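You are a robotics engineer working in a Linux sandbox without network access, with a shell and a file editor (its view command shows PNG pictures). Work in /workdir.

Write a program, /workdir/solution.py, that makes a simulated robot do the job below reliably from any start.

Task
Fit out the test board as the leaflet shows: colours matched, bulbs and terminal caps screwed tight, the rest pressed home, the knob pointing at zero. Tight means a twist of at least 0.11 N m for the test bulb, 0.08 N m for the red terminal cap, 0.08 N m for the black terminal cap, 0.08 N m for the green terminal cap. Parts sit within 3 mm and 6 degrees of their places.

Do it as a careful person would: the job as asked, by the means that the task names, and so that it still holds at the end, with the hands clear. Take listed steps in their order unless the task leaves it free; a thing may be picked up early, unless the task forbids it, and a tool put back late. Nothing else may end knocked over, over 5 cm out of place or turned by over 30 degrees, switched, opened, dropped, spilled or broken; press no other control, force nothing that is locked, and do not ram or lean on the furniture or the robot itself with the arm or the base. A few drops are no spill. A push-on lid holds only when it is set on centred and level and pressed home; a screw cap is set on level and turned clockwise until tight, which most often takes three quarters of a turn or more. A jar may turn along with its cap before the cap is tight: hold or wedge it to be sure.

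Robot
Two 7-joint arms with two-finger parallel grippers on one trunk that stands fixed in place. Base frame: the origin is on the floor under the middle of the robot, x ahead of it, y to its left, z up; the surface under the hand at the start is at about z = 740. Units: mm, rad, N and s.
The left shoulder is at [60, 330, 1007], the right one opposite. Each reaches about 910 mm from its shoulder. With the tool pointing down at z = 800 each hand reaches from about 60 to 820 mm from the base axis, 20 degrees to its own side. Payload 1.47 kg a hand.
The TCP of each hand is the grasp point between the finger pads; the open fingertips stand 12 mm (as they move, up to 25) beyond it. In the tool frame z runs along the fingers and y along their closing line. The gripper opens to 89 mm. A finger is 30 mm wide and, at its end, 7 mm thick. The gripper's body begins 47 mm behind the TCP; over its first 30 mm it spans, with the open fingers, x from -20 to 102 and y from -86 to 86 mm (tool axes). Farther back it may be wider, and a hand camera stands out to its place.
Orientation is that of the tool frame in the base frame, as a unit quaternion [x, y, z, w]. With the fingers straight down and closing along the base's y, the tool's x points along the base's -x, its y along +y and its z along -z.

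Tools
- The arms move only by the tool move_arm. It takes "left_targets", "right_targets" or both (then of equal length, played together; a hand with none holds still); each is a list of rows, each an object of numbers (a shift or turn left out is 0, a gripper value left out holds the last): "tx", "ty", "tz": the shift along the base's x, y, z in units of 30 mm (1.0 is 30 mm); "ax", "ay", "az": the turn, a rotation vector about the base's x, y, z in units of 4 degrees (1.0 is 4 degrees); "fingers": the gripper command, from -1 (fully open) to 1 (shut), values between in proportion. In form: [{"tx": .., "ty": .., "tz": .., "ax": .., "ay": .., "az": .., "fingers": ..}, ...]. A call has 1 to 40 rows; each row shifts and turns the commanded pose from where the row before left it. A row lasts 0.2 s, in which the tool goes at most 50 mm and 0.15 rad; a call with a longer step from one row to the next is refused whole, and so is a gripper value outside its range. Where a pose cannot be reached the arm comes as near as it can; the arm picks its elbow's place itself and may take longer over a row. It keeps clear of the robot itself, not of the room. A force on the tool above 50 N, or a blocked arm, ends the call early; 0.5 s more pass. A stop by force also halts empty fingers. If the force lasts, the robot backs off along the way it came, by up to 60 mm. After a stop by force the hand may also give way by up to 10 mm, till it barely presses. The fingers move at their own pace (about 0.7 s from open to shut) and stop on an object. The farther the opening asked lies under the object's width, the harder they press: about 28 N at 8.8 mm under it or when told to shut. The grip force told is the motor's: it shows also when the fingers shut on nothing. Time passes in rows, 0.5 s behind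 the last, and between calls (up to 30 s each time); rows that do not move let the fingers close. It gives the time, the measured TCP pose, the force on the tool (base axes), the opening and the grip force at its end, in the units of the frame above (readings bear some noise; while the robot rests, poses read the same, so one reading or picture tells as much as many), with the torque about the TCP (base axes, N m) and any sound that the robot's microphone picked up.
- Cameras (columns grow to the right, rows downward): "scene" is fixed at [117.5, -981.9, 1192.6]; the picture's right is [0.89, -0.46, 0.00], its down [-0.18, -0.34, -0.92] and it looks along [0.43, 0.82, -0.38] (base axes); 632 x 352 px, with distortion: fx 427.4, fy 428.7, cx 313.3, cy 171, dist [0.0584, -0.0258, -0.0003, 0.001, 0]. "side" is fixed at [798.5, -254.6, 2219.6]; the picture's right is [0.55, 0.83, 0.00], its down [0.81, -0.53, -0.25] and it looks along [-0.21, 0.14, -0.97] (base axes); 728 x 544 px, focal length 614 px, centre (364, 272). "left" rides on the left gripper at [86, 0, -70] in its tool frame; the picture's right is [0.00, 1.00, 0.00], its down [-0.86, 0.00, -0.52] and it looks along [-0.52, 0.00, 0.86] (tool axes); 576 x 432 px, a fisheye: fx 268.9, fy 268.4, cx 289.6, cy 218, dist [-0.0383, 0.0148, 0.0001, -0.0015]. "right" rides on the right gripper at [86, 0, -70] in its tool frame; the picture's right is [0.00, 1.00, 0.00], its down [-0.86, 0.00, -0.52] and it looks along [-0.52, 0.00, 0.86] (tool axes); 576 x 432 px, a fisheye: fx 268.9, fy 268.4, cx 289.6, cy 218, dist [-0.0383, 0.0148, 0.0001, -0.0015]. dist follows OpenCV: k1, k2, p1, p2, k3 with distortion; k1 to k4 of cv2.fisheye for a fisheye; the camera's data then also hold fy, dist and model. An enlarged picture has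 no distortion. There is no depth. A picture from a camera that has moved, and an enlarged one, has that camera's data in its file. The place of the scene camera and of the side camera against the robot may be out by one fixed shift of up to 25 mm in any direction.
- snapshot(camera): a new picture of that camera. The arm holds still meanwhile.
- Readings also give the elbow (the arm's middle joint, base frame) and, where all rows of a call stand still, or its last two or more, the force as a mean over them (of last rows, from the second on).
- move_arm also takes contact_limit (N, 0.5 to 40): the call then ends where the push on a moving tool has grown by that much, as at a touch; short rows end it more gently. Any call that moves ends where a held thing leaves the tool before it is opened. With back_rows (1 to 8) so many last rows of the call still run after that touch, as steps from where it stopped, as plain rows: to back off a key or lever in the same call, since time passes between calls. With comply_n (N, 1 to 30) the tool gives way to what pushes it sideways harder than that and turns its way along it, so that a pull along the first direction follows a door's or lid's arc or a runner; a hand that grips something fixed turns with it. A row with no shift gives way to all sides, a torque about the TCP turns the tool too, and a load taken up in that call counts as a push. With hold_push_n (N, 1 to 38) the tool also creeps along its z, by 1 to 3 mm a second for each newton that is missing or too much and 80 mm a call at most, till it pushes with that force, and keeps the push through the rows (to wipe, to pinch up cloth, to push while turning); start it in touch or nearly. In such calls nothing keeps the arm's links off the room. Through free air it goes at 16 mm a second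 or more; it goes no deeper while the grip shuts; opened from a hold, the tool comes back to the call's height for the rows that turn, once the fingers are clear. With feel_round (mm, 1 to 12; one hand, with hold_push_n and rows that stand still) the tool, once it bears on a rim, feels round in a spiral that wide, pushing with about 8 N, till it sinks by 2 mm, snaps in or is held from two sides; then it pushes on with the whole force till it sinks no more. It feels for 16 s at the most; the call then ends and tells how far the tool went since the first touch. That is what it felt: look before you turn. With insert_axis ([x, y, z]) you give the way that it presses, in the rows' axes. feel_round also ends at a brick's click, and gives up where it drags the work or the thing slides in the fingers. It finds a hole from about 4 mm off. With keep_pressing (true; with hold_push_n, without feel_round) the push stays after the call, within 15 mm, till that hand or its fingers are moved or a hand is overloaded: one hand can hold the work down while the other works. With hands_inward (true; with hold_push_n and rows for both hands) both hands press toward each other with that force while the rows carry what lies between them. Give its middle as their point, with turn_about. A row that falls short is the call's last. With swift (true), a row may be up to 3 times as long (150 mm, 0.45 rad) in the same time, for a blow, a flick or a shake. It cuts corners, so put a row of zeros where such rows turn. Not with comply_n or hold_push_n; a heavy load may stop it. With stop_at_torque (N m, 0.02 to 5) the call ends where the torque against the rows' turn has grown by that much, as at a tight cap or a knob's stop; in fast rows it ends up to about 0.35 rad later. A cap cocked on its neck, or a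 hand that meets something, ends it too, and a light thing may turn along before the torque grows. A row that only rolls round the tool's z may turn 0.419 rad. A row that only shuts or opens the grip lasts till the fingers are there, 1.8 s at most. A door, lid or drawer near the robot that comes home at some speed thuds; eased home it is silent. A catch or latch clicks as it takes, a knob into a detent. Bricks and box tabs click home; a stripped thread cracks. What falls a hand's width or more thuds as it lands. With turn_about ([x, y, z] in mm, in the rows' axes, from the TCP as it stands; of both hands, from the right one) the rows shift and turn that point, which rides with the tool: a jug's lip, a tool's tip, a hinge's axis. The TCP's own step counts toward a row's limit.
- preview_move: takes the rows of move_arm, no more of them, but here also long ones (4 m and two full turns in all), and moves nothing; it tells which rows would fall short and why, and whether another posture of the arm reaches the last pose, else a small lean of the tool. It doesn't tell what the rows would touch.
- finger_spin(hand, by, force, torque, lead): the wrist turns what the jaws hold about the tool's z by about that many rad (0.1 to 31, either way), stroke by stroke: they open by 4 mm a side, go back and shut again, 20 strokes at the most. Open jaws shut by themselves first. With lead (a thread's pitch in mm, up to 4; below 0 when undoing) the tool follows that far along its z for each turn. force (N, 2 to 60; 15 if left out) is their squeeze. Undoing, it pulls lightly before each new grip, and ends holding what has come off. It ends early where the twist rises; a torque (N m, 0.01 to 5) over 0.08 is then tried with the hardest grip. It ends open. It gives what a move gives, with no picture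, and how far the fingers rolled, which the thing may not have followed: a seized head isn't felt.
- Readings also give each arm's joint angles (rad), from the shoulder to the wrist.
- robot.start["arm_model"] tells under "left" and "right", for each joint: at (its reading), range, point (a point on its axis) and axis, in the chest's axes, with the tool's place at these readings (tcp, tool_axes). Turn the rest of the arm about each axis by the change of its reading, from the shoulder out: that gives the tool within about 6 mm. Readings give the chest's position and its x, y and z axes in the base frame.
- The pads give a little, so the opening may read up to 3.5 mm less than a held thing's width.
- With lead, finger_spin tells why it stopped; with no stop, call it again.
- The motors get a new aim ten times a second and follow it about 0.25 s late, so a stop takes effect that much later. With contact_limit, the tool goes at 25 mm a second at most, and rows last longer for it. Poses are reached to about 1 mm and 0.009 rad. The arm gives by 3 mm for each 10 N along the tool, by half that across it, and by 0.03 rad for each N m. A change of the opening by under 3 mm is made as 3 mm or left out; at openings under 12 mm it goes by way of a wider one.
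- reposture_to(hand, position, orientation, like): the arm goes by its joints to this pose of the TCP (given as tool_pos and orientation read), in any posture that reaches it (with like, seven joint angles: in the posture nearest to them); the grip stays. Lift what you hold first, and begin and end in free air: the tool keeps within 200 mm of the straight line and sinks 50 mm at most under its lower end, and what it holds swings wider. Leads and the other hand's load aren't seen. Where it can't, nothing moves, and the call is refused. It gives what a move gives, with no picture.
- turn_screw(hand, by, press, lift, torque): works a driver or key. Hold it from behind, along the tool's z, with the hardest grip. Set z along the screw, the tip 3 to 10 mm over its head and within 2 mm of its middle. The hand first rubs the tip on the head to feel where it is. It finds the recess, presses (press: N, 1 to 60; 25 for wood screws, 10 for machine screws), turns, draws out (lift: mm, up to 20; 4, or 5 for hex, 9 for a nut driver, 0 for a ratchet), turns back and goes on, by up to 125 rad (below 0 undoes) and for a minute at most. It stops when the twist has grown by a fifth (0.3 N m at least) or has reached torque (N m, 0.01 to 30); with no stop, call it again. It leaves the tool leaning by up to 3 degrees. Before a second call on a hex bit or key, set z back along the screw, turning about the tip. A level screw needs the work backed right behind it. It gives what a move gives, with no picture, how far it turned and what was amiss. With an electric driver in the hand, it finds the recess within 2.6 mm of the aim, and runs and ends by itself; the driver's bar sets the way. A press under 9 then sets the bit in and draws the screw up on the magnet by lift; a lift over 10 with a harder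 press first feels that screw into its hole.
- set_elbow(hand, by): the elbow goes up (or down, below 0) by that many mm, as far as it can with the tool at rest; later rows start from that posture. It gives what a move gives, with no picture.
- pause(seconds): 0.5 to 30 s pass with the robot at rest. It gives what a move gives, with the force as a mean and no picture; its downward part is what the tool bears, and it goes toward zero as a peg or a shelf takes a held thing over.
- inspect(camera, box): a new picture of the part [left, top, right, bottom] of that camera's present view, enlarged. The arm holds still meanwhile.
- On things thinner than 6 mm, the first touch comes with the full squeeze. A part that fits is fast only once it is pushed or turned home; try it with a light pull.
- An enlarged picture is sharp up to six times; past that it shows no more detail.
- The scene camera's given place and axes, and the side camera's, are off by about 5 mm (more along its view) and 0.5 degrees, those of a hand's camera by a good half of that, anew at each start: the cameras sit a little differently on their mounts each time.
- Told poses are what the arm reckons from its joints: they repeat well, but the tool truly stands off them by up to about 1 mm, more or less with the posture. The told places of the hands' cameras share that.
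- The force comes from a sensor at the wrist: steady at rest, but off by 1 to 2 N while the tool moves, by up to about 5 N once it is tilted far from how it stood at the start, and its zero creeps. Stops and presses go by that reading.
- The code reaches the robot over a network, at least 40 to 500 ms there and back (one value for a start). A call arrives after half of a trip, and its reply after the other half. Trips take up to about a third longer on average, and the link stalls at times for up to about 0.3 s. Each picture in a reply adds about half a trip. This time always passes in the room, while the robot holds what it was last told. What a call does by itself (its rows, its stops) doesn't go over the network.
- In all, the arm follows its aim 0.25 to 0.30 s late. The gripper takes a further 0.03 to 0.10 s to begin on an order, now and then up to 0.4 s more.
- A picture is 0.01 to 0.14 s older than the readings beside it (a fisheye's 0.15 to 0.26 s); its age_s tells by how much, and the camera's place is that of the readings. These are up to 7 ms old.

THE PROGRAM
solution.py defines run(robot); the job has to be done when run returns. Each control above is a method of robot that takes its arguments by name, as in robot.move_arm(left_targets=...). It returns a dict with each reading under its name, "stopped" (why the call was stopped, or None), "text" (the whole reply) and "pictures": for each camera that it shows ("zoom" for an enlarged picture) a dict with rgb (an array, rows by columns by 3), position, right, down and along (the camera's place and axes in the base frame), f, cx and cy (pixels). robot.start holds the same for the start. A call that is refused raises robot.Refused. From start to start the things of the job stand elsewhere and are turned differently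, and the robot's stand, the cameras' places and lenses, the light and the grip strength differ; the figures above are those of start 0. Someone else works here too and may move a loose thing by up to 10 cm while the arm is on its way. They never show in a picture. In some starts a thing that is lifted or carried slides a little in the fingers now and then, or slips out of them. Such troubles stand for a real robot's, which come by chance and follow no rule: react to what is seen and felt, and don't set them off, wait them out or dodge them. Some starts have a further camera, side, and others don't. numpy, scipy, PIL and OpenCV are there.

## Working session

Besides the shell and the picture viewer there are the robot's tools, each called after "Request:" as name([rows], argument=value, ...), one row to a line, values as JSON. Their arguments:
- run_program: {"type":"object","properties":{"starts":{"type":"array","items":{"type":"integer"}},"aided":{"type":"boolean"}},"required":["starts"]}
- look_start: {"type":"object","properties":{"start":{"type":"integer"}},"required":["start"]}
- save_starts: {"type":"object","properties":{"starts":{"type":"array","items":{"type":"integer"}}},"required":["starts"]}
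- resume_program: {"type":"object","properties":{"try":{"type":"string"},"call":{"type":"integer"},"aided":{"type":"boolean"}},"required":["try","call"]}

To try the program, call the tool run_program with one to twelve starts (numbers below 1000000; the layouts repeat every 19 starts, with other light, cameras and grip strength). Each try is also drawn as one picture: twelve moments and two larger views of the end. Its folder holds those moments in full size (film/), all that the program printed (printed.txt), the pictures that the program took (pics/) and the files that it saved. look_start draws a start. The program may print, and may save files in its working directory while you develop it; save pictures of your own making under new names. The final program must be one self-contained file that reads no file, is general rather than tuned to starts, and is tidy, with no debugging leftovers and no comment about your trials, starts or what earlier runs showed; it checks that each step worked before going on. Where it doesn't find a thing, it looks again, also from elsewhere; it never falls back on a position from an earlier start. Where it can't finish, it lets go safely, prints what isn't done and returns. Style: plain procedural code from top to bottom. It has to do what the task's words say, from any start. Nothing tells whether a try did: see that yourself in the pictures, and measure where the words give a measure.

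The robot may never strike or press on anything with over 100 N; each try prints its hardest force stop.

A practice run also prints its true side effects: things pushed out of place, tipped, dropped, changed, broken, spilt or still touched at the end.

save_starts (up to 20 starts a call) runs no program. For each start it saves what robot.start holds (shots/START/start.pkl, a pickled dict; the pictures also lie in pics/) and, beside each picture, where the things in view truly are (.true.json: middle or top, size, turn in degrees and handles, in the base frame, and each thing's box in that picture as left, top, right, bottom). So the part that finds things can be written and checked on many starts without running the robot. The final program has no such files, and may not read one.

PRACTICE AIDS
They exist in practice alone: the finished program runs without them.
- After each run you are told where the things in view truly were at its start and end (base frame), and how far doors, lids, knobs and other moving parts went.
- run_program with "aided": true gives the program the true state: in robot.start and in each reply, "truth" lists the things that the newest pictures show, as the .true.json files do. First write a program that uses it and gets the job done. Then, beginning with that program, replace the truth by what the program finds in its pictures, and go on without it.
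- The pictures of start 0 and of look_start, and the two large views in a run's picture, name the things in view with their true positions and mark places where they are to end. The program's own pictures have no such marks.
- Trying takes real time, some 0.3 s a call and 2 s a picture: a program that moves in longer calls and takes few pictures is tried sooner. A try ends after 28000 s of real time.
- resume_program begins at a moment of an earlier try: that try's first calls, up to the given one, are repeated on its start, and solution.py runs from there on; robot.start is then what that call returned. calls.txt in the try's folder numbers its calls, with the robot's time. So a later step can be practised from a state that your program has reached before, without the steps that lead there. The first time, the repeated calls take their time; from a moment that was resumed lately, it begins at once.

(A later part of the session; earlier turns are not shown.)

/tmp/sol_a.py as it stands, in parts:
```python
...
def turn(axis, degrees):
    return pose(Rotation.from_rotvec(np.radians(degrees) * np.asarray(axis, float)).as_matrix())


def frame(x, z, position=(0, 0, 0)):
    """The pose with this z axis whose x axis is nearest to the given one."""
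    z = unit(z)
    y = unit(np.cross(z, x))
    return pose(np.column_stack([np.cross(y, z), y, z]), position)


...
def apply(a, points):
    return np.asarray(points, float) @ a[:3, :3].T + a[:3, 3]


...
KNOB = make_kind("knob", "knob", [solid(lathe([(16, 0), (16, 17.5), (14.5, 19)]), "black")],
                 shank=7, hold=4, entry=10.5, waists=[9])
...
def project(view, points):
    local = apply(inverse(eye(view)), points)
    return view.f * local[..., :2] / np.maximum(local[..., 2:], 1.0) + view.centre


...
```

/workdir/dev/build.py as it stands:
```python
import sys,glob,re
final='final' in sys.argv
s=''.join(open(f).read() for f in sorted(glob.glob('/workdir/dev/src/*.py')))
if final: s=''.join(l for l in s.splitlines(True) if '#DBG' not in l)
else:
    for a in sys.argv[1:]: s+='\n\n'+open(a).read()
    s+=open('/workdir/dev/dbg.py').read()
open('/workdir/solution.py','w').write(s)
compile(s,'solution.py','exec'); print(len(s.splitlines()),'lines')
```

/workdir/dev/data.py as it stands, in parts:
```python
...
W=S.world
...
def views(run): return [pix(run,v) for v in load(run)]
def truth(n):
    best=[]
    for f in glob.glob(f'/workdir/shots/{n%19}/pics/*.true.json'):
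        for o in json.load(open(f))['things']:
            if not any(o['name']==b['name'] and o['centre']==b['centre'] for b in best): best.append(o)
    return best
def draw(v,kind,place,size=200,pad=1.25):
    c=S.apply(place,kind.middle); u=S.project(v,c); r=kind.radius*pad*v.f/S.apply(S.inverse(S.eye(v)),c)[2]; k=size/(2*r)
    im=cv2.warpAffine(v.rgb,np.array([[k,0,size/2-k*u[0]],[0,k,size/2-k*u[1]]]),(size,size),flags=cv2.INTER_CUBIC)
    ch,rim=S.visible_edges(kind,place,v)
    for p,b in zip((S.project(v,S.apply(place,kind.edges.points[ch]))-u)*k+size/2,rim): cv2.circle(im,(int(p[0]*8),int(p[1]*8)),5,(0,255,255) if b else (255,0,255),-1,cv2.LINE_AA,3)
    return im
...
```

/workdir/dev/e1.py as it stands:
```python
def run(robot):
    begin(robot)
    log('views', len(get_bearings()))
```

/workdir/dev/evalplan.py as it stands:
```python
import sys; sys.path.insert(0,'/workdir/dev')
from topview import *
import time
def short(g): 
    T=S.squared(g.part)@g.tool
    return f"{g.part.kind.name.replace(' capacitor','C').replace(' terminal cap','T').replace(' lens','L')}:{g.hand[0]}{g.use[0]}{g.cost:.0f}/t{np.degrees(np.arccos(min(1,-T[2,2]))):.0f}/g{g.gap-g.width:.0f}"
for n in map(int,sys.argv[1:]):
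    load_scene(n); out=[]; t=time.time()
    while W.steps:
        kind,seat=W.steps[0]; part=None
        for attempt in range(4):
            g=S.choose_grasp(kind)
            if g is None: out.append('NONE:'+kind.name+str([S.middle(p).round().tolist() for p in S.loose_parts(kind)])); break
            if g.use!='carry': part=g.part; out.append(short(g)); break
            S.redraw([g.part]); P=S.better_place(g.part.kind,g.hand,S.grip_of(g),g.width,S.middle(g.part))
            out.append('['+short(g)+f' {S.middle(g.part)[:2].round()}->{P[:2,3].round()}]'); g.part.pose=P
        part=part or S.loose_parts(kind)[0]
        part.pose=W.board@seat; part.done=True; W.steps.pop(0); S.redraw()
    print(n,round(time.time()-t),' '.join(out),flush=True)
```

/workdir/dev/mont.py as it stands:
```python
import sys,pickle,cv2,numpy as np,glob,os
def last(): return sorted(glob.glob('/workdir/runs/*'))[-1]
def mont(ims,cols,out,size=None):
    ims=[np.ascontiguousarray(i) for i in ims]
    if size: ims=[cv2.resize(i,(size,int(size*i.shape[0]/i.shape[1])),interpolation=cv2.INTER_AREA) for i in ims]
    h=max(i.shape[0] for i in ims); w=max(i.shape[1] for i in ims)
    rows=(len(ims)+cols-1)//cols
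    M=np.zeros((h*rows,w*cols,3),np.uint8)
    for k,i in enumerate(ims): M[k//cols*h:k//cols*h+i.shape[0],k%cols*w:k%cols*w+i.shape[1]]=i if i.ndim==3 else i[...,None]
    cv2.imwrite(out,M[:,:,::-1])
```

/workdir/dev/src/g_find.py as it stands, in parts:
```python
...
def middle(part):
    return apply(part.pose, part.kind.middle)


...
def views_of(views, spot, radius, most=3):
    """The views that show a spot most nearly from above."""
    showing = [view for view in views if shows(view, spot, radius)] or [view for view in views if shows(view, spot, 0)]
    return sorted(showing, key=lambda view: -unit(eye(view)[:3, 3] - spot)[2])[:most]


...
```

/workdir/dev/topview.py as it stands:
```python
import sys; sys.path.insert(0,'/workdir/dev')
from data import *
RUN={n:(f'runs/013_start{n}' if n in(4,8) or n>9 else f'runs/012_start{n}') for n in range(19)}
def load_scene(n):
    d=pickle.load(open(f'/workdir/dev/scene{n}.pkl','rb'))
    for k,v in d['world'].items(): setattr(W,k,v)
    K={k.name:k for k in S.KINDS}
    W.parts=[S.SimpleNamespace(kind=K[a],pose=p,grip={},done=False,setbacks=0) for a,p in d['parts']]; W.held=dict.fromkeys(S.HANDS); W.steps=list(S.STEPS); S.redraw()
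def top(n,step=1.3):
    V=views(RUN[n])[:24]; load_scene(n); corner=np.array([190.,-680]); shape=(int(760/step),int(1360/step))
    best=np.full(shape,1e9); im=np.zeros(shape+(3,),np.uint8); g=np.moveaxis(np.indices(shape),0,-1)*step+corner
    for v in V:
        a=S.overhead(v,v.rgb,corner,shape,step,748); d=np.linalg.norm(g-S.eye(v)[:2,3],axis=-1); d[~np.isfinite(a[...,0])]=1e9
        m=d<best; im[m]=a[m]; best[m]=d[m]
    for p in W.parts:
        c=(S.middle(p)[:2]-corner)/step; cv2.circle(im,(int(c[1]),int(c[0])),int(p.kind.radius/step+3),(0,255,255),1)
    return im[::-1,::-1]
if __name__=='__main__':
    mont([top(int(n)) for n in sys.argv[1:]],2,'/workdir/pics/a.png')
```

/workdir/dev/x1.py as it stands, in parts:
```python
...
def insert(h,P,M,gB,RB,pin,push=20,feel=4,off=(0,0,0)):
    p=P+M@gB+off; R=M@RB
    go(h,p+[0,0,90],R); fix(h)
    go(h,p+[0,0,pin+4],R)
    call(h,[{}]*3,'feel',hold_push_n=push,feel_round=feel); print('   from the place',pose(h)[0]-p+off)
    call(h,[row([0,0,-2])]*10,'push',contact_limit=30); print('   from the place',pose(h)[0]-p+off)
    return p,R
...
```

```bash
cd /workdir && export OMP_NUM_THREADS=1 && (timeout 550 python3 dev/evalplan.py 1 2 3 5 6 7 8 9 > /tmp/p1.txt 2>&1 & timeout 550 python3 dev/evalplan.py 10 11 12 13 14 15 16 17 18 > /tmp/p2.txt 2>&1; wait); cat /tmp/p1.txt /tmp/p2.txt
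```

```text
1 11 [fuse:rc3/t6/g18 [ 553. -390.]->[467. -91.]] fuse:ls12/t18/g18 [fuse:rc6/t6/g18 [ 466. -291.]->[457. -91.]] fuse:ls12/t18/g18 [bulb:lc16/t24/g18 [853. 257.]->[462.  33.]] bulb:rs10/t11/g18 [bulb:lc21/t12/g14 [780. 151.]->[462. -41.]] bulb:ls10/t11/g18 blackC:ls25/t0/g5 [yellowC:lc21/t0/g14 [602. 135.]->[452. -22.]] yellowC:ls8/t0/g18 [blueC:lc9/t25/g18 [814.  37.]->[481. -15.]] blueC:ls7/t0/g18 redC:ls11/t0/g12 link:ls9/t0/g18 link:ls9/t0/g18 [link:rc3/t0/g18 [544. 107.]->[464.  90.]] link:ls9/t0/g18 [link:lc4/t0/g18 [778. 392.]->[466.  92.]] link:ls9/t0/g18 knob:ra0/t0/g18 orangeL:ra0/t0/g18 greenL:ra0/t0/g18 redT:ra3/t0/g12 blackT:ra0/t0/g18 greenT:ra0/t0/g18
2 30 fuse:ls22/t28/g18 [fuse:rc3/t6/g18 [ 677. -336.]->[ 313. -161.]] fuse:ls12/t18/g18 bulb:ls14/t11/g12 bulb:ls11/t11/g18 [blackC:rc11/t0/g12 [338.  50.]->[317. 110.]] blackC:rs7/t0/g18 [yellowC:rc19/t0/g14 [532. 101.]->[318.  76.]] yellowC:ls7/t0/g18 blueC:rs10/t0/g12 redC:ls15/t12/g18 link:ls9/t0/g18 link:ls9/t0/g18 [link:rc4/t0/g18 [295. 349.]->[310.  98.]] link:rs9/t0/g18 [link:rc7/t0/g18 [645. -42.]->[306. -50.]] link:ls9/t0/g18 knob:ra0/t0/g18 orangeL:ra1/t0/g18 greenL:ra0/t0/g18 redT:ra16/t0/g5 blackT:ra0/t0/g18 [greenT:lc5/t6/g18 [ 285. -371.]->[ 322. -228.]] greenT:la0/t0/g18
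3 5 [fuse:rc3/t6/g18 [ 428. -464.]->[ 353. -219.]] fuse:ls12/t18/g18 [fuse:rc3/t6/g18 [ 593. -575.]->[ 353. -219.]] fuse:ls12/t18/g18 bulb:la0/t0/g18 bulb:ls13/t11/g18 blackC:ls8/t0/g18 yellowC:ls7/t0/g18 blueC:rs41/t24/g5 redC:rs8/t0/g18 link:ls9/t0/g18 link:ls9/t0/g18 link:ls10/t0/g18 link:ls15/t0/g18 knob:ra0/t0/g18 orangeL:ra0/t0/g18 greenL:ra0/t0/g18 redT:ra0/t0/g18 blackT:ra0/t0/g18 greenT:ra0/t0/g18
5 7 fuse:ls12/t18/g18 [fuse:rc3/t6/g18 [ 585. -515.]->[ 345. -189.]] fuse:ls12/t18/g18 [bulb:lc2/t1/g18 [702. 328.]->[368. 210.]] bulb:rs10/t11/g18 bulb:ls33/t16/g5 blackC:ls18/t12/g12 yellowC:ls11/t0/g12 blueC:ls8/t0/g18 redC:ls8/t0/g18 link:rs9/t0/g18 link:ls14/t0/g12 link:ls15/t0/g18 [link:rc8/t0/g12 [416. 216.]->[366. 188.]] link:ls9/t0/g18 knob:ra0/t0/g18 orangeL:ra0/t0/g18 greenL:ra1/t0/g18 redT:la0/t0/g18 blackT:ra0/t0/g18 greenT:ra0/t0/g18
6 28 fuse:ls12/t18/g18 [fuse:rc3/t6/g18 [ 536. -514.]->[ 305. -233.]] fuse:ls12/t18/g18 bulb:la0/t0/g18 bulb:ls10/t11/g18 blackC:ls7/t0/g18 yellowC:ls15/t12/g18 blueC:ls8/t0/g18 redC:rs7/t0/g18 link:ls9/t0/g18 link:ls9/t0/g18 link:rs9/t0/g18 [link:rc3/t0/g18 [412. 158.]->[310. 146.]] link:ls9/t0/g18 knob:ra0/t0/g18 orangeL:ra0/t0/g18 [greenL:lc13/t18/g18 [ 295. -380.]->[ 322. -228.]] greenL:la0/t0/g18 redT:ra0/t0/g18 blackT:ra0/t0/g18 greenT:ra0/t0/g18
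7 9 fuse:rs12/t18/g18 [fuse:rc4/t6/g18 [ 746. -138.]->[401. -63.]] fuse:ls12/t18/g18 bulb:la0/t0/g18 [bulb:lc6/t13/g18 [738. 585.]->[424. 168.]] bulb:rs10/t11/g18 [blackC:lc12/t0/g12 [397. 462.]->[406. 154.]] blackC:rs7/t0/g18 yellowC:rs8/t0/g18 blueC:rs24/t0/g5 redC:ls11/t0/g12 [link:lc3/t0/g18 [379. 384.]->[411. 178.]] link:rs9/t0/g18 link:ls9/t0/g18 [link:lc3/t0/g18 [728. 176.]->[404. 182.]] link:rs9/t0/g18 [link:lc5/t0/g18 [732. 329.]->[410. 176.]] link:ls9/t0/g18 knob:ra0/t0/g18 orangeL:ra0/t0/g18 greenL:la0/t0/g18 redT:la0/t0/g18 blackT:ra0/t0/g18 greenT:ra0/t0/g18
8 8 fuse:ls12/t18/g18 [fuse:rc6/t6/g12 [ 385. -306.]->[ 409. -177.]] fuse:ls12/t18/g18 [bulb:lc4/t1/g18 [732. 290.]->[ 443. -172.]] bulb:rs10/t11/g18 [bulb:lc16/t24/g18 [840. 263.]->[ 424. -140.]] bulb:rs10/t11/g18 [blackC:lc5/t12/g18 [794. 412.]->[ 397. -156.]] blackC:rs8/t0/g18 yellowC:ls7/t0/g18 blueC:ls8/t0/g18 redC:ls13/t0/g18 link:ls9/t0/g18 link:rs9/t0/g18 link:rs9/t0/g18 [link:lc3/t0/g18 [432.  39.]->[410.  36.]] link:ls9/t0/g18 knob:ra0/t0/g18 orangeL:ra0/t0/g18 greenL:ra0/t0/g18 redT:ra0/t0/g18 blackT:ra0/t0/g18 greenT:la0/t0/g18
9 12 fuse:ls13/t18/g18 [fuse:rc39/t18/g5 [ 662. -323.]->[ 467. -127.]] fuse:ls12/t18/g18 bulb:la0/t1/g18 bulb:ls11/t11/g18 [yellowC:lc30/t0/g5 [627. 129.]->[438. -64.]] [blackC:lc12/t0/g18 [570. 132.]->[ 471. -114.]] blackC:rs7/t0/g18 yellowC:ls8/t0/g18 blueC:rs8/t0/g18 redC:ls7/t0/g18 [link:lc18/t12/g18 [766. 117.]->[460.  90.]] link:ls9/t0/g18 [link:lc20/t36/g18 [820. 228.]->[458.  96.]] link:rs9/t0/g18 [link:lc22/t48/g18 [836.  71.]->[458.  68.]] link:rs9/t0/g18 NONE:link[[846.0, 158.0, 746.0]] knob:ra0/t0/g18 orangeL:ra0/t0/g18 greenL:ra0/t0/g18 redT:ra0/t0/g18 blackT:ra0/t0/g18 greenT:ra0/t0/g18
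10 17 fuse:rs12/t18/g18 fuse:rs19/t8/g18 bulb:la0/t0/g18 [bulb:lc2/t1/g18 [590. 153.]->[602. -27.]] bulb:ls10/t11/g18 blackC:rs22/t12/g14 yellowC:ls8/t0/g18 blueC:ls8/t0/g18 redC:rs23/t16/g18 link:rs9/t0/g18 link:ls9/t0/g18 link:rs26/t0/g5 [link:lc18/t12/g12 [501. 177.]->[271. 150.]] link:rs9/t0/g18 knob:ra0/t0/g18 orangeL:la0/t0/g18 greenL:ra0/t0/g18 [redT:lc4/t6/g18 [ 278. -371.]->[ 266. -242.]] redT:la0/t0/g18 blackT:ra6/t0/g18 greenT:ra0/t0/g18
11 31 [fuse:rc3/t6/g18 [ 472. -406.]->[ 406. -108.]] fuse:ls12/t18/g18 [fuse:rc7/t19/g18 [761. -61.]->[401. -63.]] fuse:ls12/t18/g18 [bulb:lc2/t1/g18 [684. 473.]->[443. 122.]] bulb:rs10/t11/g18 [bulb:lc20/t23/g14 [634. 230.]->[424. 154.]] bulb:rs10/t11/g18 blackC:ls8/t0/g18 yellowC:ls8/t0/g18 blueC:ls13/t0/g18 redC:ls8/t0/g18 link:ls10/t0/g18 link:ls12/t0/g12 [link:lc10/t12/g18 [762. 139.]->[410. 134.]] link:ls9/t0/g18 [link:lc11/t0/g18 [416. 417.]->[408. 182.]] link:rs9/t0/g18 knob:ra0/t0/g18 orangeL:ra0/t0/g18 [greenL:rc10/t6/g18 [ 767. -128.]->[ 420. -116.]] greenL:ra0/t0/g18 redT:ra0/t0/g18 blackT:ra0/t0/g18 greenT:ra0/t0/g18
12 10 fuse:rs12/t18/g18 [fuse:rc3/t6/g18 [ 492. -436.]->[ 415. -175.]] fuse:ls12/t18/g18 [bulb:lc2/t1/g18 [720. 226.]->[ 424. -140.]] bulb:rs10/t11/g18 [bulb:lc7/t1/g12 [518. 280.]->[ 424. -140.]] bulb:rs10/t11/g18 [blackC:lc2/t0/g18 [372. 419.]->[406. 168.]] blackC:rs7/t0/g18 yellowC:rs8/t0/g18 blueC:ls8/t0/g18 redC:ls7/t0/g18 [link:lc12/t12/g18 [786. 398.]->[410. 176.]] link:rs9/t0/g18 [link:lc12/t12/g18 [807. 284.]->[410. 176.]] link:ls9/t0/g18 [link:lc26/t60/g18 [871. 306.]->[401. 178.]] link:rs9/t0/g18 [link:lc36/t48/g14 [610. 254.]->[406. 173.]] link:ls9/t0/g18 knob:ra0/t0/g18 orangeL:ra0/t0/g18 greenL:ra0/t0/g18 redT:ra0/t0/g18 blackT:ra0/t0/g18 greenT:ra1/t0/g18
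13 7 fuse:ls14/t18/g18 [fuse:rc3/t6/g18 [ 405. -596.]->[ 401. -175.]] fuse:ls12/t18/g18 bulb:la0/t0/g18 bulb:ls17/t16/g18 blackC:rs8/t0/g18 yellowC:ls8/t0/g18 [blueC:rc10/t0/g18 [435.   8.]->[ 417. -163.]] blueC:ls7/t0/g18 redC:ls8/t0/g18 link:ls9/t0/g18 link:rs9/t0/g18 [link:rc9/t0/g18 [435. 129.]->[408.  98.]] link:rs9/t0/g18 [link:rc12/t0/g12 [507. 127.]->[408.  98.]] link:rs9/t0/g18 knob:ra0/t0/g18 orangeL:ra0/t0/g18 greenL:ra0/t0/g18 redT:ra0/t0/g18 blackT:ra0/t0/g18 greenT:ra0/t0/g18
14 6 [fuse:rc3/t6/g18 [ 561. -314.]->[353. -79.]] fuse:ls12/t18/g18 [fuse:rc5/t6/g18 [ 652. -396.]->[353. -79.]] fuse:ls12/t18/g18 bulb:ls11/t11/g18 [bulb:lc7/t1/g12 [679. 300.]->[368. -36.]] bulb:ls10/t11/g18 blackC:la0/t1/g18 yellowC:ls23/t12/g14 blueC:rs14/t0/g14 redC:rs8/t0/g18 link:ls9/t0/g18 link:ls9/t0/g18 link:ls12/t0/g12 [link:lc13/t0/g14 [518. 167.]->[362. 154.]] link:rs9/t0/g18 knob:ra0/t0/g18 orangeL:ra0/t0/g18 greenL:ra0/t0/g18 redT:ra0/t0/g18 blackT:ra0/t0/g18 greenT:ra0/t0/g18
15 30 [fuse:rc3/t6/g18 [ 551. -445.]->[411. -49.]] fuse:ls12/t18/g18 [fuse:rc10/t7/g12 [ 572. -230.]->[401. -49.]] fuse:ls12/t18/g18 [bulb:lc4/t11/g18 [746. 212.]->[374.  28.]] bulb:rs11/t11/g18 [bulb:lc11/t37/g18 [887. 261.]->[369.  10.]] bulb:rs11/t11/g18 blackC:ls29/t0/g5 yellowC:ls15/t12/g18 blueC:ls8/t0/g18 redC:rs8/t0/g18 link:ls9/t0/g18 link:ls9/t0/g18 link:ls9/t0/g18 link:ls9/t0/g18 knob:ra0/t0/g18 orangeL:ra0/t0/g18 [greenL:rc9/t6/g18 [730. -27.]->[420. -32.]] greenL:ra0/t0/g18 redT:ra0/t0/g18 blackT:ra0/t0/g18 greenT:ra0/t0/g18
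16 6 fuse:rs12/t18/g18 fuse:ls13/t18/g18 bulb:ls14/t1/g18 [bulb:lc2/t1/g18 [624. 115.]->[308. 117.]] bulb:rs10/t11/g18 blackC:ls8/t0/g18 yellowC:ls8/t0/g18 blueC:ls13/t0/g18 redC:ls18/t12/g12 link:ls9/t0/g18 link:ls9/t0/g18 link:ls12/t0/g18 [link:rc3/t0/g18 [290. 306.]->[310. 210.]] link:rs9/t0/g18 knob:ra0/t0/g18 orangeL:ra0/t0/g18 greenL:ra0/t0/g18 redT:la0/t0/g18 blackT:ra0/t0/g18 greenT:ra0/t0/g18
17 7 fuse:ls12/t17/g18 [fuse:rc3/t6/g18 [ 559. -473.]->[ 367. -233.]] fuse:ls12/t18/g18 [bulb:lc5/t11/g18 [789. 285.]->[ 396. -210.]] bulb:rs10/t11/g18 [bulb:lc7/t1/g12 [616. 212.]->[ 401. -228.]] bulb:rs10/t11/g18 blackC:ls8/t0/g18 yellowC:ls15/t10/g18 blueC:ls11/t0/g18 redC:ls8/t0/g18 link:ls9/t0/g18 link:rs9/t0/g18 [link:lc15/t0/g18 [422. 198.]->[366. 188.]] link:ls9/t0/g18 [link:lc25/t12/g14 [510. 221.]->[366. 196.]] link:rs9/t0/g18 knob:ra0/t0/g18 orangeL:ra0/t0/g18 greenL:ra1/t0/g18 redT:ra3/t0/g12 blackT:ra0/t0/g18 greenT:ra0/t0/g18
18 21 [fuse:rc3/t6/g18 [ 520. -215.]->[ 465. -177.]] fuse:ls12/t18/g18 [fuse:rc5/t6/g18 [ 772. -432.]->[467. -43.]] fuse:ls12/t18/g18 bulb:la0/t0/g18 bulb:la0/t0/g18 [blackC:lc6/t12/g18 [812. 229.]->[453.  26.]] blackC:rs8/t0/g18 yellowC:rs14/t0/g14 blueC:rs8/t0/g18 [redC:lc10/t0/g18 [647. 270.]->[ 482. -160.]] redC:rs7/t0/g18 [link:lc10/t0/g12 [451. 298.]->[466. 138.]] link:rs9/t0/g18 [link:lc10/t12/g18 [809. 388.]->[466. 134.]] link:rs9/t0/g18 [link:lc13/t0/g14 [543. 257.]->[464. 140.]] link:rs9/t0/g18 [link:lc25/t36/g18 [876. 301.]->[460. 132.]] link:ls9/t0/g18 knob:ra0/t0/g18 [orangeL:rc13/t18/g18 [ 818. -280.]->[462. -46.]] orangeL:ra0/t0/g18 greenL:ra0/t0/g18 redT:la0/t0/g18 blackT:ra0/t0/g18 greenT:ra0/t0/g18
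```

```bash
cd /workdir && cat dev/x1.py | head -120; ls runs | tr '\n' ' '
```

```text
import time, pickle, traceback, cv2
from scipy.spatial.transform import Slerp
np.set_printoptions(precision=2,suppress=True,linewidth=170)
DOWN=np.diag([-1.,1,-1])
def rz(a): return turn(2,np.radians(a))
def ry(a): return turn(1,np.radians(a))
def rx(a): return turn(0,np.radians(a))
S={}; LOG=[]
OTHER={'left':'right','right':'left'}
def note(r):
    if 'left_tool_pos' in r: S['r']=r
    return r
def pose(h):
    r=S['r']; return np.array(r[h+'_tool_pos'],float), Rot.from_quat(r[h+'_orientation']).as_matrix()
def joints(h): return np.array(S['r'][h+'_joint angles'])
def tip(w): return np.sqrt(55**2-(w/2-9)**2)-29.9
def fcmd(w): return float(np.clip(1-2*w/89,-1,1))
def row(d=(0,0,0),w=(0,0,0)): return dict(zip(['tx','ty','tz','ax','ay','az'],map(float,np.r_[np.array(d)/30,np.degrees(w)/4])))
def extra(r):
    return ' | '.join(l for l in r['text'].split('\n') if not l.startswith(('left_','right_','chest','time','left j','right j')))
def call(h,rows,tag='',**k):
    r=note(S['robot'].move_arm(**{h+'_targets':rows},**k))
    if tag or r['stopped'] or 'heard' in r['text']: print(tag,h,'t',r['time'],pose(h)[0],'F',r[h+'_ft_force'],r[h+'_ft_torque'],'w',r[h+'_width'],r[h+'_gripper_force'],extra(r))
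    return r
def go(h,p,R,step=45,w=None,tag='go',**k):
    p=np.array(p,float); p0,R0=pose(h); q0=joints(h); q=best(h,p,R,q0); s=-SIDE[h]
    if q is None: raise Exception('no ik %s %s'%(h,p))
    if Rot.from_matrix(R@R0.T).magnitude()<.3: q=q0
    A=R0@turn(2,-s*q0[6]); B=R@turn(2,-s*q[6]); v=Rot.from_matrix(B@A.T).as_rotvec()
    def at(n): return [Rot.from_rotvec(v*t).as_matrix()@A@turn(2,s*(q0[6]+t*(q[6]-q0[6]))) for t in np.linspace(0,1,n+1)]
    Rs=at(10); ang=max(Rot.from_matrix(b@a.T).magnitude() for a,b in zip(Rs,Rs[1:]))*10
    n=int(max(1,np.ceil(max(np.linalg.norm(p-p0)/step,ang/.14)))); Rs=at(n)
    rows=[row((p-p0)/n,Rot.from_matrix(b@a.T).as_rotvec()) for a,b in zip(Rs,Rs[1:])]+[{},{}]
    if w is not None: rows[0]['fingers']=fcmd(w)
    while rows:
        r=call(h,rows[:40],tag if tag!='go' else '',**k); rows=rows[40:]
        if r['stopped']: break
    a,Q=pose(h); e=np.degrees(Rot.from_matrix(Q@R.T).as_rotvec())
    if np.linalg.norm(a-p)>2.5 or np.linalg.norm(e)>1: print('    err',a-p,e,joints(h),q)
    return r
def grip(h,w): return call(h,[{'fingers':fcmd(w)}],'grip')
def proj(h,P):
    p,R=pose(h); c=S['robot'].start['pictures'].get(h) or dict(dist=[-0.0383, 0.0148, 0.0001, -0.0015],cx=289.6,cy=218,f=268.9) if 'pictures' in S['robot'].start else None
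    Rc=np.array([[0,1,0],[-.856,0,-.517],[-.517,0,.856]])
    v=Rc@(R.T@(np.array(P)-p)-[86.4,0,-70.2])
    th=np.arctan2(np.hypot(v[0],v[1]),v[2]); k=c['dist']
    td=th*(1+k[0]*th**2+k[1]*th**4+k[2]*th**6+k[3]*th**8)
    return np.array([c['cx'],c['cy']])+c['f']*td*v[:2]/np.hypot(v[0],v[1])
def at(h,P,half,tag=''):
    u=proj(h,P); box=[max(0,u[0]-half),max(0,u[1]-half),min(576,u[0]+half),min(432,u[1]+half)]
    r=S['robot'].inspect(camera=h,box=[int(b) for b in box])
    LOG.append(dict(tag=tag,pic=r['pictures']['zoom'],hand=h,read={k:v for k,v in S['r'].items() if k not in('pictures','text')},box=box))
def frame(x,z):
    x=np.array(x,float); z=np.array(z,float); z/=np.linalg.norm(z); x-=z*(x@z); x/=np.linalg.norm(x); return np.c_[x,np.cross(z,x),z]
def dirn(a): return np.array([np.cos(np.radians(a)),np.sin(np.radians(a)),0])
UP=np.array([0,0,1.])
def run(robot):
    S['robot']=robot; note(robot.start)
    try: main(robot)
    except Exception: print(traceback.format_exc())
    pickle.dump(LOG,open('log.pkl','wb'))
def pick(h,O,M,gA,RA,w,wo):
    """part origin O, axes M; grasp gA, RA in the part's frame"""
    p=O+M@gA; R=M@RA
    go(h,[p[0],p[1],900],R,w=wo); go(h,p+[0,0,30],R); go(h,p,R,step=10); grip(h,0); go(h,[p[0],p[1],930],R)
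def hand_over(h,gA,RA,gB,RB,wA,wB,H=np.array([430,0,900.])):
    b=OTHER[h]; s=SIDE[h]
    M=frame([0,s,1],[0,-s,1])
    pA,TA,pB,TB=H+M@gA,M@RA,H+M@gB,M@RB
    at(h,pose(h)[0]+pose(h)[1]@[10,0,15],60,'A holds'); go(h,pA,TA); fix(h); go(b,pB-90*TB[:,2],TB,w=wB+14); fix(b)
    go(b,pB-25*TB[:,2],TB); go(b,pB,TB,step=10); grip(b,0); grip(h,wA+20); go(h,pA-70*TA[:,2],TA)
    at(h,H,60,'A sees'); at(b,H,60,'B sees')
    go(h,[350,450*s,1000],rz(180)@DOWN); fix(h)
def insert(h,P,M,gB,RB,pin,push=20,feel=4,off=(0,0,0)):
    p=P+M@gB+off; R=M@RB
    go(h,p+[0,0,90],R); fix(h)
    go(h,p+[0,0,pin+4],R)
    call(h,[{}]*3,'feel',hold_push_n=push,feel_round=feel); print('   from the place',pose(h)[0]-p+off)
    call(h,[row([0,0,-2])]*10,'push',contact_limit=30); print('   from the place',pose(h)[0]-p+off)
    return p,R
B0=np.array([525.,-54,0])
RA=frame([0,0,-1],[-1,0,0]); RB=frame([1,0,0],[0,0,-1])

def fix(h):
    p,R=pose(h); q=best(h,p,R,joints(h))
    if np.linalg.norm(fk(h,q)[2]-fk(h,joints(h))[2])>60 or abs(joints(h)[2])>1.2:
        path=fk(h,joints(h)+np.linspace(0,1,11)[:,None]*(q-joints(h)))[0]
        print('fix',h,joints(h),q,'dev',np.abs(path-p).max(0))
        note(S['robot'].reposture_to(hand=h,position=[float(v) for v in p],orientation=[float(v) for v in Rot.from_matrix(R).as_quat()],like=[float(v) for v in q]))
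def spin(h,**k):
    r=note(S['robot'].finger_spin(hand=h,**k)); print('spin',k,'t',r['time'],pose(h)[0],r[h+'_ft_force'],r[h+'_ft_torque'],r[h+'_width'],extra(r)); return r
def park(h): go(h,[350,450*SIDE[h],1000],rz(180)@DOWN); fix(h)
002_start1 003_start0 004_start0 005_start0 006_start0 006_start1 006_start22 007_start0 008_start0 009_start0 010_start0 011_start14 011_start3 011_start4 012_start0 012_start1 012_start2 012_start3 012_start4 012_start5 012_start6 012_start7 012_start8 012_start9 013_start10 013_start11 013_start12 013_start13 013_start14 013_start15 013_start16 013_start17 013_start18 013_start4 013_start8 
```

```bash
cd /workdir && for r in runs/010_start0 runs/009_start0; do echo $r; ls $r | head; cut -c1-330 $r/printed.txt | head -50; done
```

```text
runs/010_start0
calls.txt
film
film.png
log.pkl
pics
printed.txt
solution.py
fix right [ 0.3  -0.68 -0.55  2.44 -0.35  1.31 -0.05] [-0.28 -0.56 -0.09  2.46 -0.05  1.25 -0.34] dev [2.37 0.36 7.03]
LINK
grip left t 26.8 [370.4 -82.1 766.9] F [-0.1, -0.2, 0.1] [0.02, -0.03, 0.0] w 0.0 22.8 
grip right t 50.1 [429.2 -25.6 926.3] F [-0.2, 0.2, -0.1] [-0.01, -0.02, -0.02] w 0.0 22.4 
grip left t 51.8 [430.6  16.9 910.1] F [0.0, 0.0, -0.1] [0.0, 0.01, 0.01] w 49.1 0.0 
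fix left [ 0.18 -0.64 -0.46  2.45 -0.28  1.29 -0.12] [-0.31 -0.57 -0.07  2.46 -0.04  1.25 -0.36] dev [1.57 0.31 4.61]
feel right t 85.0 [448.8 -73.6 812.9] F [1.9, 2.9, 6.4] [-0.04, -0.01, 0.02] w 0.0 22.8 the right tool went since the first touch: [0.1, -0.8, 0.1]
   from the place [  1.3    0.4  -12.22]
push right t 87.5 [449.  -73.5 813. ] F [0.1, -0.1, 0.9] [-0.04, 0.0, 0.02] w 0.0 22.3 stopped in row 8 (right hand): the force on the tool changed by as much as was asked; the commanded pose now lies on the row's line, as far along as the tool got
   from the place [  1.5    0.5  -12.12]
grip right t 89.2 [449.5 -73.4 812.7] F [-0.1, 0.2, -0.1] [-0.02, -0.02, 0.01] w 40.0 0.1 
KNOB
grip right t 100.7 [ 403.3 -356.   768.5] F [-0.1, 0.3, 0.0] [-0.05, -0.03, 0.01] w 32.0 27.3 
feel right t 118.5 [ 517.1 -148.5  806.1] F [0.0, 0.2, 0.7] [-0.02, 0.0, 0.0] w 32.0 27.9 the right tool went since the first touch: [-0.2, -0.6, 0.0] | stopped in row 3 (right hand): it sank and bears again, or is held from two sides; the commanded pose is now the measured one
   from the place [ 0.1  -0.5   1.45]
push right t 121.5 [ 519.6 -148.1  797.6] F [-7.7, -3.6, 23.1] [-0.35, 0.18, 0.09] w 32.0 28.0 heard: snap
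   from the place [ 2.6  -0.1  -7.05]
grip right t 123.3 [ 519.4 -148.1  797.5] F [-0.1, 0.3, -0.1] [-0.05, -0.01, 0.0] w 44.9 0.0 
    err [ -1.8   -1.   -11.85] [ 0.46  0.   -0.11] [ 0.41  0.15 -0.03  2.08  0.01  0.91  0.37] [ 0.41  0.33 -0.04  2.16  0.02  0.64  0.36]
LENS
grip right t 134.3 [ 678.4 -295.7  768.7] F [-0.1, 0.1, -0.1] [-0.03, -0.01, 0.01] w 16.8 27.7 
feel right t 150.3 [ 537.5 -210.6  803.1] F [0.0, -0.2, 1.3] [-0.05, -0.03, 0.02] w 16.8 28.1 the right tool went since the first touch: [-0.6, -0.7, -1.4] | heard: snap | stopped in row 3 (right hand): it sank and bears again, or is held from two sides; the commanded pose is now the measured one
   from the place [ 0.5 -0.6  0. ]
push right t 153.4 [ 538.9 -210.8  800.3] F [-1.1, -0.6, 1.5] [-0.05, -0.03, -0.01] w 16.3 27.8 heard: pop | stopped in row 10 (right hand): the force on the tool changed by as much as was asked; the commanded pose now lies on the row's line, as far along as the tool got
   from the place [ 1.9 -0.8 -2.8]
grip right t 154.8 [ 537.8 -210.4  799.2] F [-0.3, 0.2, -0.3] [-0.01, -0.02, 0.01] w 27.2 0.0 heard: snap
CAP
grip right t 167.1 [ 533.4 -312.2  770.8] F [-0.2, 0.0, -0.1] [0.01, -0.03, 0.0] w 18.4 27.9 
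down right t 179.5 [ 450.3 -126.3  815.7] F [-1.6, -0.6, 0.5] [-0.05, 0.0, 0.02] w 18.4 27.8 stopped in row 13 (right hand): the force on the tool changed by as much as was asked; the commanded pose now lies on the row's line, as far along as the tool got
[-0.7 -0.3  4.6]
spin {'by': 6.3, 'force': 15, 'torque': 0.12, 'lead': 1.0} t 207.6 [ 450.9 -126.3  814.9] [-0.5, 0.0, -0.2] [0.01, -0.07, 0.02] 28.7 fingers rolled: 6.301 | strokes: 4
[-0.1 -0.3  3.8]
spin {'by': 6.3, 'force': 15, 'torque': 0.12, 'lead': 1.0} t 235.1 [ 451.2 -126.5  814. ] [-0.3, 0.0, -0.4] [0.01, -0.04, 0.01] 28.7 fingers rolled: 6.301 | strokes: 4
[ 0.2 -0.5  2.9]
spin {'by': 6.3, 'force': 15, 'torque': 0.12, 'lead': 1.0} t 269.1 [ 452.1 -126.6  812.8] [-0.3, 0.1, -0.2] [-0.01, -0.04, 0.0] 28.7 fingers rolled: 5.463 | strokes: 5 | stopped: the twist at the wrist rose to the torque asked for
[ 1.1 -0.6  1.7]
YELLOW
BULB
grip left t 288.3 [691.2 342.3 770. ] F [-0.5, 0.0, 0.1] [-0.01, -0.04, -0.01] w 25.7 27.8 
grip right t 304.7 [430.  -48.1 948.3] F [-0.8, 0.0, 0.0] [0.0, -0.06, -0.03] w 43.5 27.5 
grip left t 306.2 [430.2   4.5 918.6] F [-0.2, -0.1, -0.2] [-0.01, -0.01, 0.02] w 46.1 0.0 
fix left [ 0.06 -0.61 -0.36  2.45 -0.21  1.27 -0.18] [-0.32 -0.57 -0.06  2.46 -0.03  1.25 -0.36] dev [0.88 0.45 2.71]
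down right t 323.6 [598.8   5.7 857.9] F [0.0, 0.3, 0.1] [0.0, -0.02, 0.0] w 43.5 28.2 stopped in row 16 (right hand): the force on the tool changed by as much as was asked; the commanded pose now lies on the row's line, as far along as the tool got
[-0.2  -0.3  12.48]
spin {'by': 6.3, 'force': 15, 'torque': 0.15, 'lead': 3.6} t 344.2 [599.    5.4 854.1] [-0.3, 0.2, -0.2] [-0.04, -0.04, 0.02] 63.9 fingers rolled: 6.301 | strokes: 3
[ 0.   -0.6   8.68]
spin {'by': 6.3, 'force': 15, 'torque': 0.15, 'lead': 3.6} t 372.9 [599.    5.4 851.6] [-0.4, 0.1, -0.1] [-0.02, -0.05, 0.0] 63.9 fingers rolled: 6.301 | strokes: 3
[ 0.   -0.6   6.18]
spin {'by': 6.3, 'force': 15, 'torque': 0.15, 'lead': 3.6} t 409.1 [598.6   6.2 849.2] [-0.5, 0.1, -0.1] [-0.02, -0.06, 0.02] 63.6 fingers rolled: 5.55 | strokes: 4 | stopped: the twist at the wrist rose to the torque asked for
[-0.4   0.2   3.78]
runs/009_start0
calls.txt
film
film.png
log.pkl
pics
printed.txt
solution.py
Traceback (most recent call last):
  File "solution.py", line 98, in run
    try: main(robot)
         ~~~~^^^^^^^
  File "solution.py", line 133, in main
    park('left'); park('right')
    ~~~~^^^^^^^^
  File "solution.py", line 131, in park
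    def park(h): go(h,[350,450*SIDE[h],1000],rz(180)@DOWN); fix(h)
                 ~~^^^^^^^^^^^^^^^^^^^^^^^^^^^^^^^^^^^^^^^
  File "solution.py", line 76, in go
    if r['stopped']: break
       ~^^^^^^^^^^^
TypeError: 'NoneType' object is not subscriptable
```

```bash
cd /workdir && export OMP_NUM_THREADS=1 && python3 - <<'E'
s=open('dev/src/f_fit.py').read()
s+='''

def aim_pointer(place, views):
    """The knob's pose turned about its axis so that its x follows the white line on its top."""
    def brightness(view, aside):
        line = [[r, aside, KNOB.top] for r in np.arange(4, 13.5, 0.5)]
        points = np.array([apply(place @ turn(Z, degrees), line) for degrees in range(360)])
        return cv2.remap(np.float32(view.rgb.mean(2)), np.float32(project(view, points)), None, cv2.INTER_LINEAR).mean(1)

    ridge = sum(brightness(view, aside) * weight for view in views
                for aside, weight in ((-3, -1.5), (-0.6, 1), (0, 1), (0.6, 1), (3, -1.5)))
    crest = np.maximum(ridge - 0.6 * ridge.max(), 0) @ np.exp(1j * np.radians(np.arange(360)))
    return place @ turn(Z, np.degrees(np.angle(crest)))
'''
open('dev/src/f_fit.py','w').write(s)
E
python3 dev/build.py dev/e1.py && cat > /tmp/t.py <<'E'
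import sys; sys.path.insert(0,'/workdir/dev')
from topview import *
ims=[]
for n in range(0,19,2):
    V=views(RUN[n])[:24]; load_scene(n)
    p=[p for p in W.parts if p.kind is S.KNOB][0]
    vs=S.views_of(V,S.middle(p),p.kind.radius)
    a=[S.aim_pointer(p.pose,[v]) for v in vs]+[S.aim_pointer(p.pose,vs)]
    print(n,[round(float(np.degrees(np.arctan2(T[1,0],T[0,0]))),1) for T in a],[o.get('turn') for o in truth(n) if 'knob' in o['name']])
    ims.append(draw(vs[0],p.kind,p.pose,120))
mont(ims,10,'pics/a.png')
E
python3 /tmp/t.py
```

```text
1483 lines
0 [71.2, 73.6, 76.5, 73.5] [None]
2 [-20.0, -22.8, -15.9, -19.8] [None]
4 [-22.6, -23.8, -22.1, -22.8] [None]
6 [-24.7, -27.3, -23.1, -25.1] [None]
8 [-12.4, -13.6, -13.2, -13.1] [None]
10 [167.8, 172.1, 167.1, 169.0] [None]
12 [46.9, 50.1, 45.2, 47.3] [None]
14 [28.8, 30.9, 25.9, 28.5] [None]
16 [-117.8, -122.1, -121.3, -120.4] [None]
18 [-8.9, -7.5, -7.9, -8.1] [None]
```

```bash
cd /workdir && python3 - <<'E'
import sys; sys.path.insert(0,'/workdir/dev')
from data import *
for n in range(0,8,2): print([o for o in truth(n) if 'knob' in o['name']])
E
```

```text
[{'name': 'regulator knob', 'centre': [403.0, -356.0, 749.0], 'size': [32.0, 32.0, 19.0], 'yaw': -16.0, 'tilt': 0, 'foot_top_z': [740.0, 759.0], 'box': [235, 305, 249, 319]}]
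[{'name': 'regulator knob', 'centre': [379.0, -356.0, 749.0], 'size': [32.0, 32.0, 19.0], 'yaw': -111.0, 'tilt': 0, 'foot_top_z': [740.0, 759.0], 'box': [429, 148, 444, 164]}]
[{'name': 'regulator knob', 'centre': [476.0, -164.0, 749.0], 'size': [32.0, 32.0, 19.0], 'yaw': -113.0, 'tilt': 0, 'foot_top_z': [740.0, 759.0], 'box': [370, 422, 389, 443]}]
[{'name': 'regulator knob', 'centre': [356.0, -385.0, 749.0], 'size': [32.0, 32.0, 19.0], 'yaw': -116.0, 'tilt': 0, 'foot_top_z': [740.0, 759.0], 'box': [425, 465, 442, 483]}]
```

View /workdir/pics/a.png

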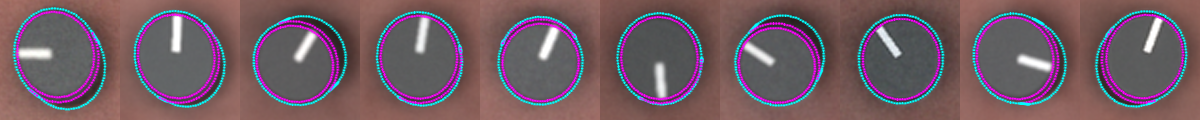

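```bash
cd /workdir && export OMP_NUM_THREADS=1 && python3 - <<'E'
s=open('dev/src/f_fit.py').read()
s=s[:s.index('def aim_pointer')]+'''def aim_pointer(place, view):
    """The knob's pose turned about its axis so that its x follows the white line on its top."""
    x, y = np.mgrid[-14.5:14.6:0.25, -14.5:14.6:0.25]
    top = np.stack([x, y, np.full(x.shape, KNOB.top)], -1)
    grey = cv2.remap(np.float32(view.rgb.mean(2)), np.float32(project(view, apply(place, top))), None, cv2.INTER_LINEAR)
    grey, spots = grey[np.hypot(x, y) < 14.5], top[np.hypot(x, y) < 14.5]
    line = spots[grey > (np.median(grey) + np.percentile(grey, 98)) / 2]
    along = np.linalg.eigh(np.cov(line.T))[1][:, -1]
    return place @ frame(along * np.sign(along @ line.mean(0)), Z)
'''
open('dev/src/f_fit.py','w').write(s)
E
python3 dev/build.py dev/e1.py && cat > /tmp/t.py <<'E'
import sys; sys.path.insert(0,'/workdir/dev')
from topview import *
for n in range(0,19,2):
    V=views(RUN[n])[:24]; load_scene(n)
    p=[p for p in W.parts if p.kind is S.KNOB][0]
    vs=S.views_of(V,S.middle(p),p.kind.radius)
    a=[S.aim_pointer(p.pose,v) for v in vs]
    print(n,[round(float(np.degrees(np.arctan2(T[1,0],T[0,0]))),1) for T in a],[o.get('yaw')+90 for o in truth(n) if 'knob' in o['name']])
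E
python3 /tmp/t.py
```

```text
1481 lines
0 [74.2, 73.9, 74.5] [74.0]
2 [-21.3, -20.8, -20.4] [-21.0]
4 [-23.5, -23.3, -23.5] [-23.0]
6 [-25.7, -25.7, -26.0] [-26.0]
8 [-13.1, -12.2, -13.3] [-13.0]
10 [169.6, 169.4, 168.6] [169.0]
12 [47.0, 47.7, 47.4] [47.0]
14 [29.4, 29.2, 29.4] [29.0]
16 [-120.3, -121.0, -120.6] [239.0]
18 [-8.7, -8.4, -8.0] [-8.0]
```

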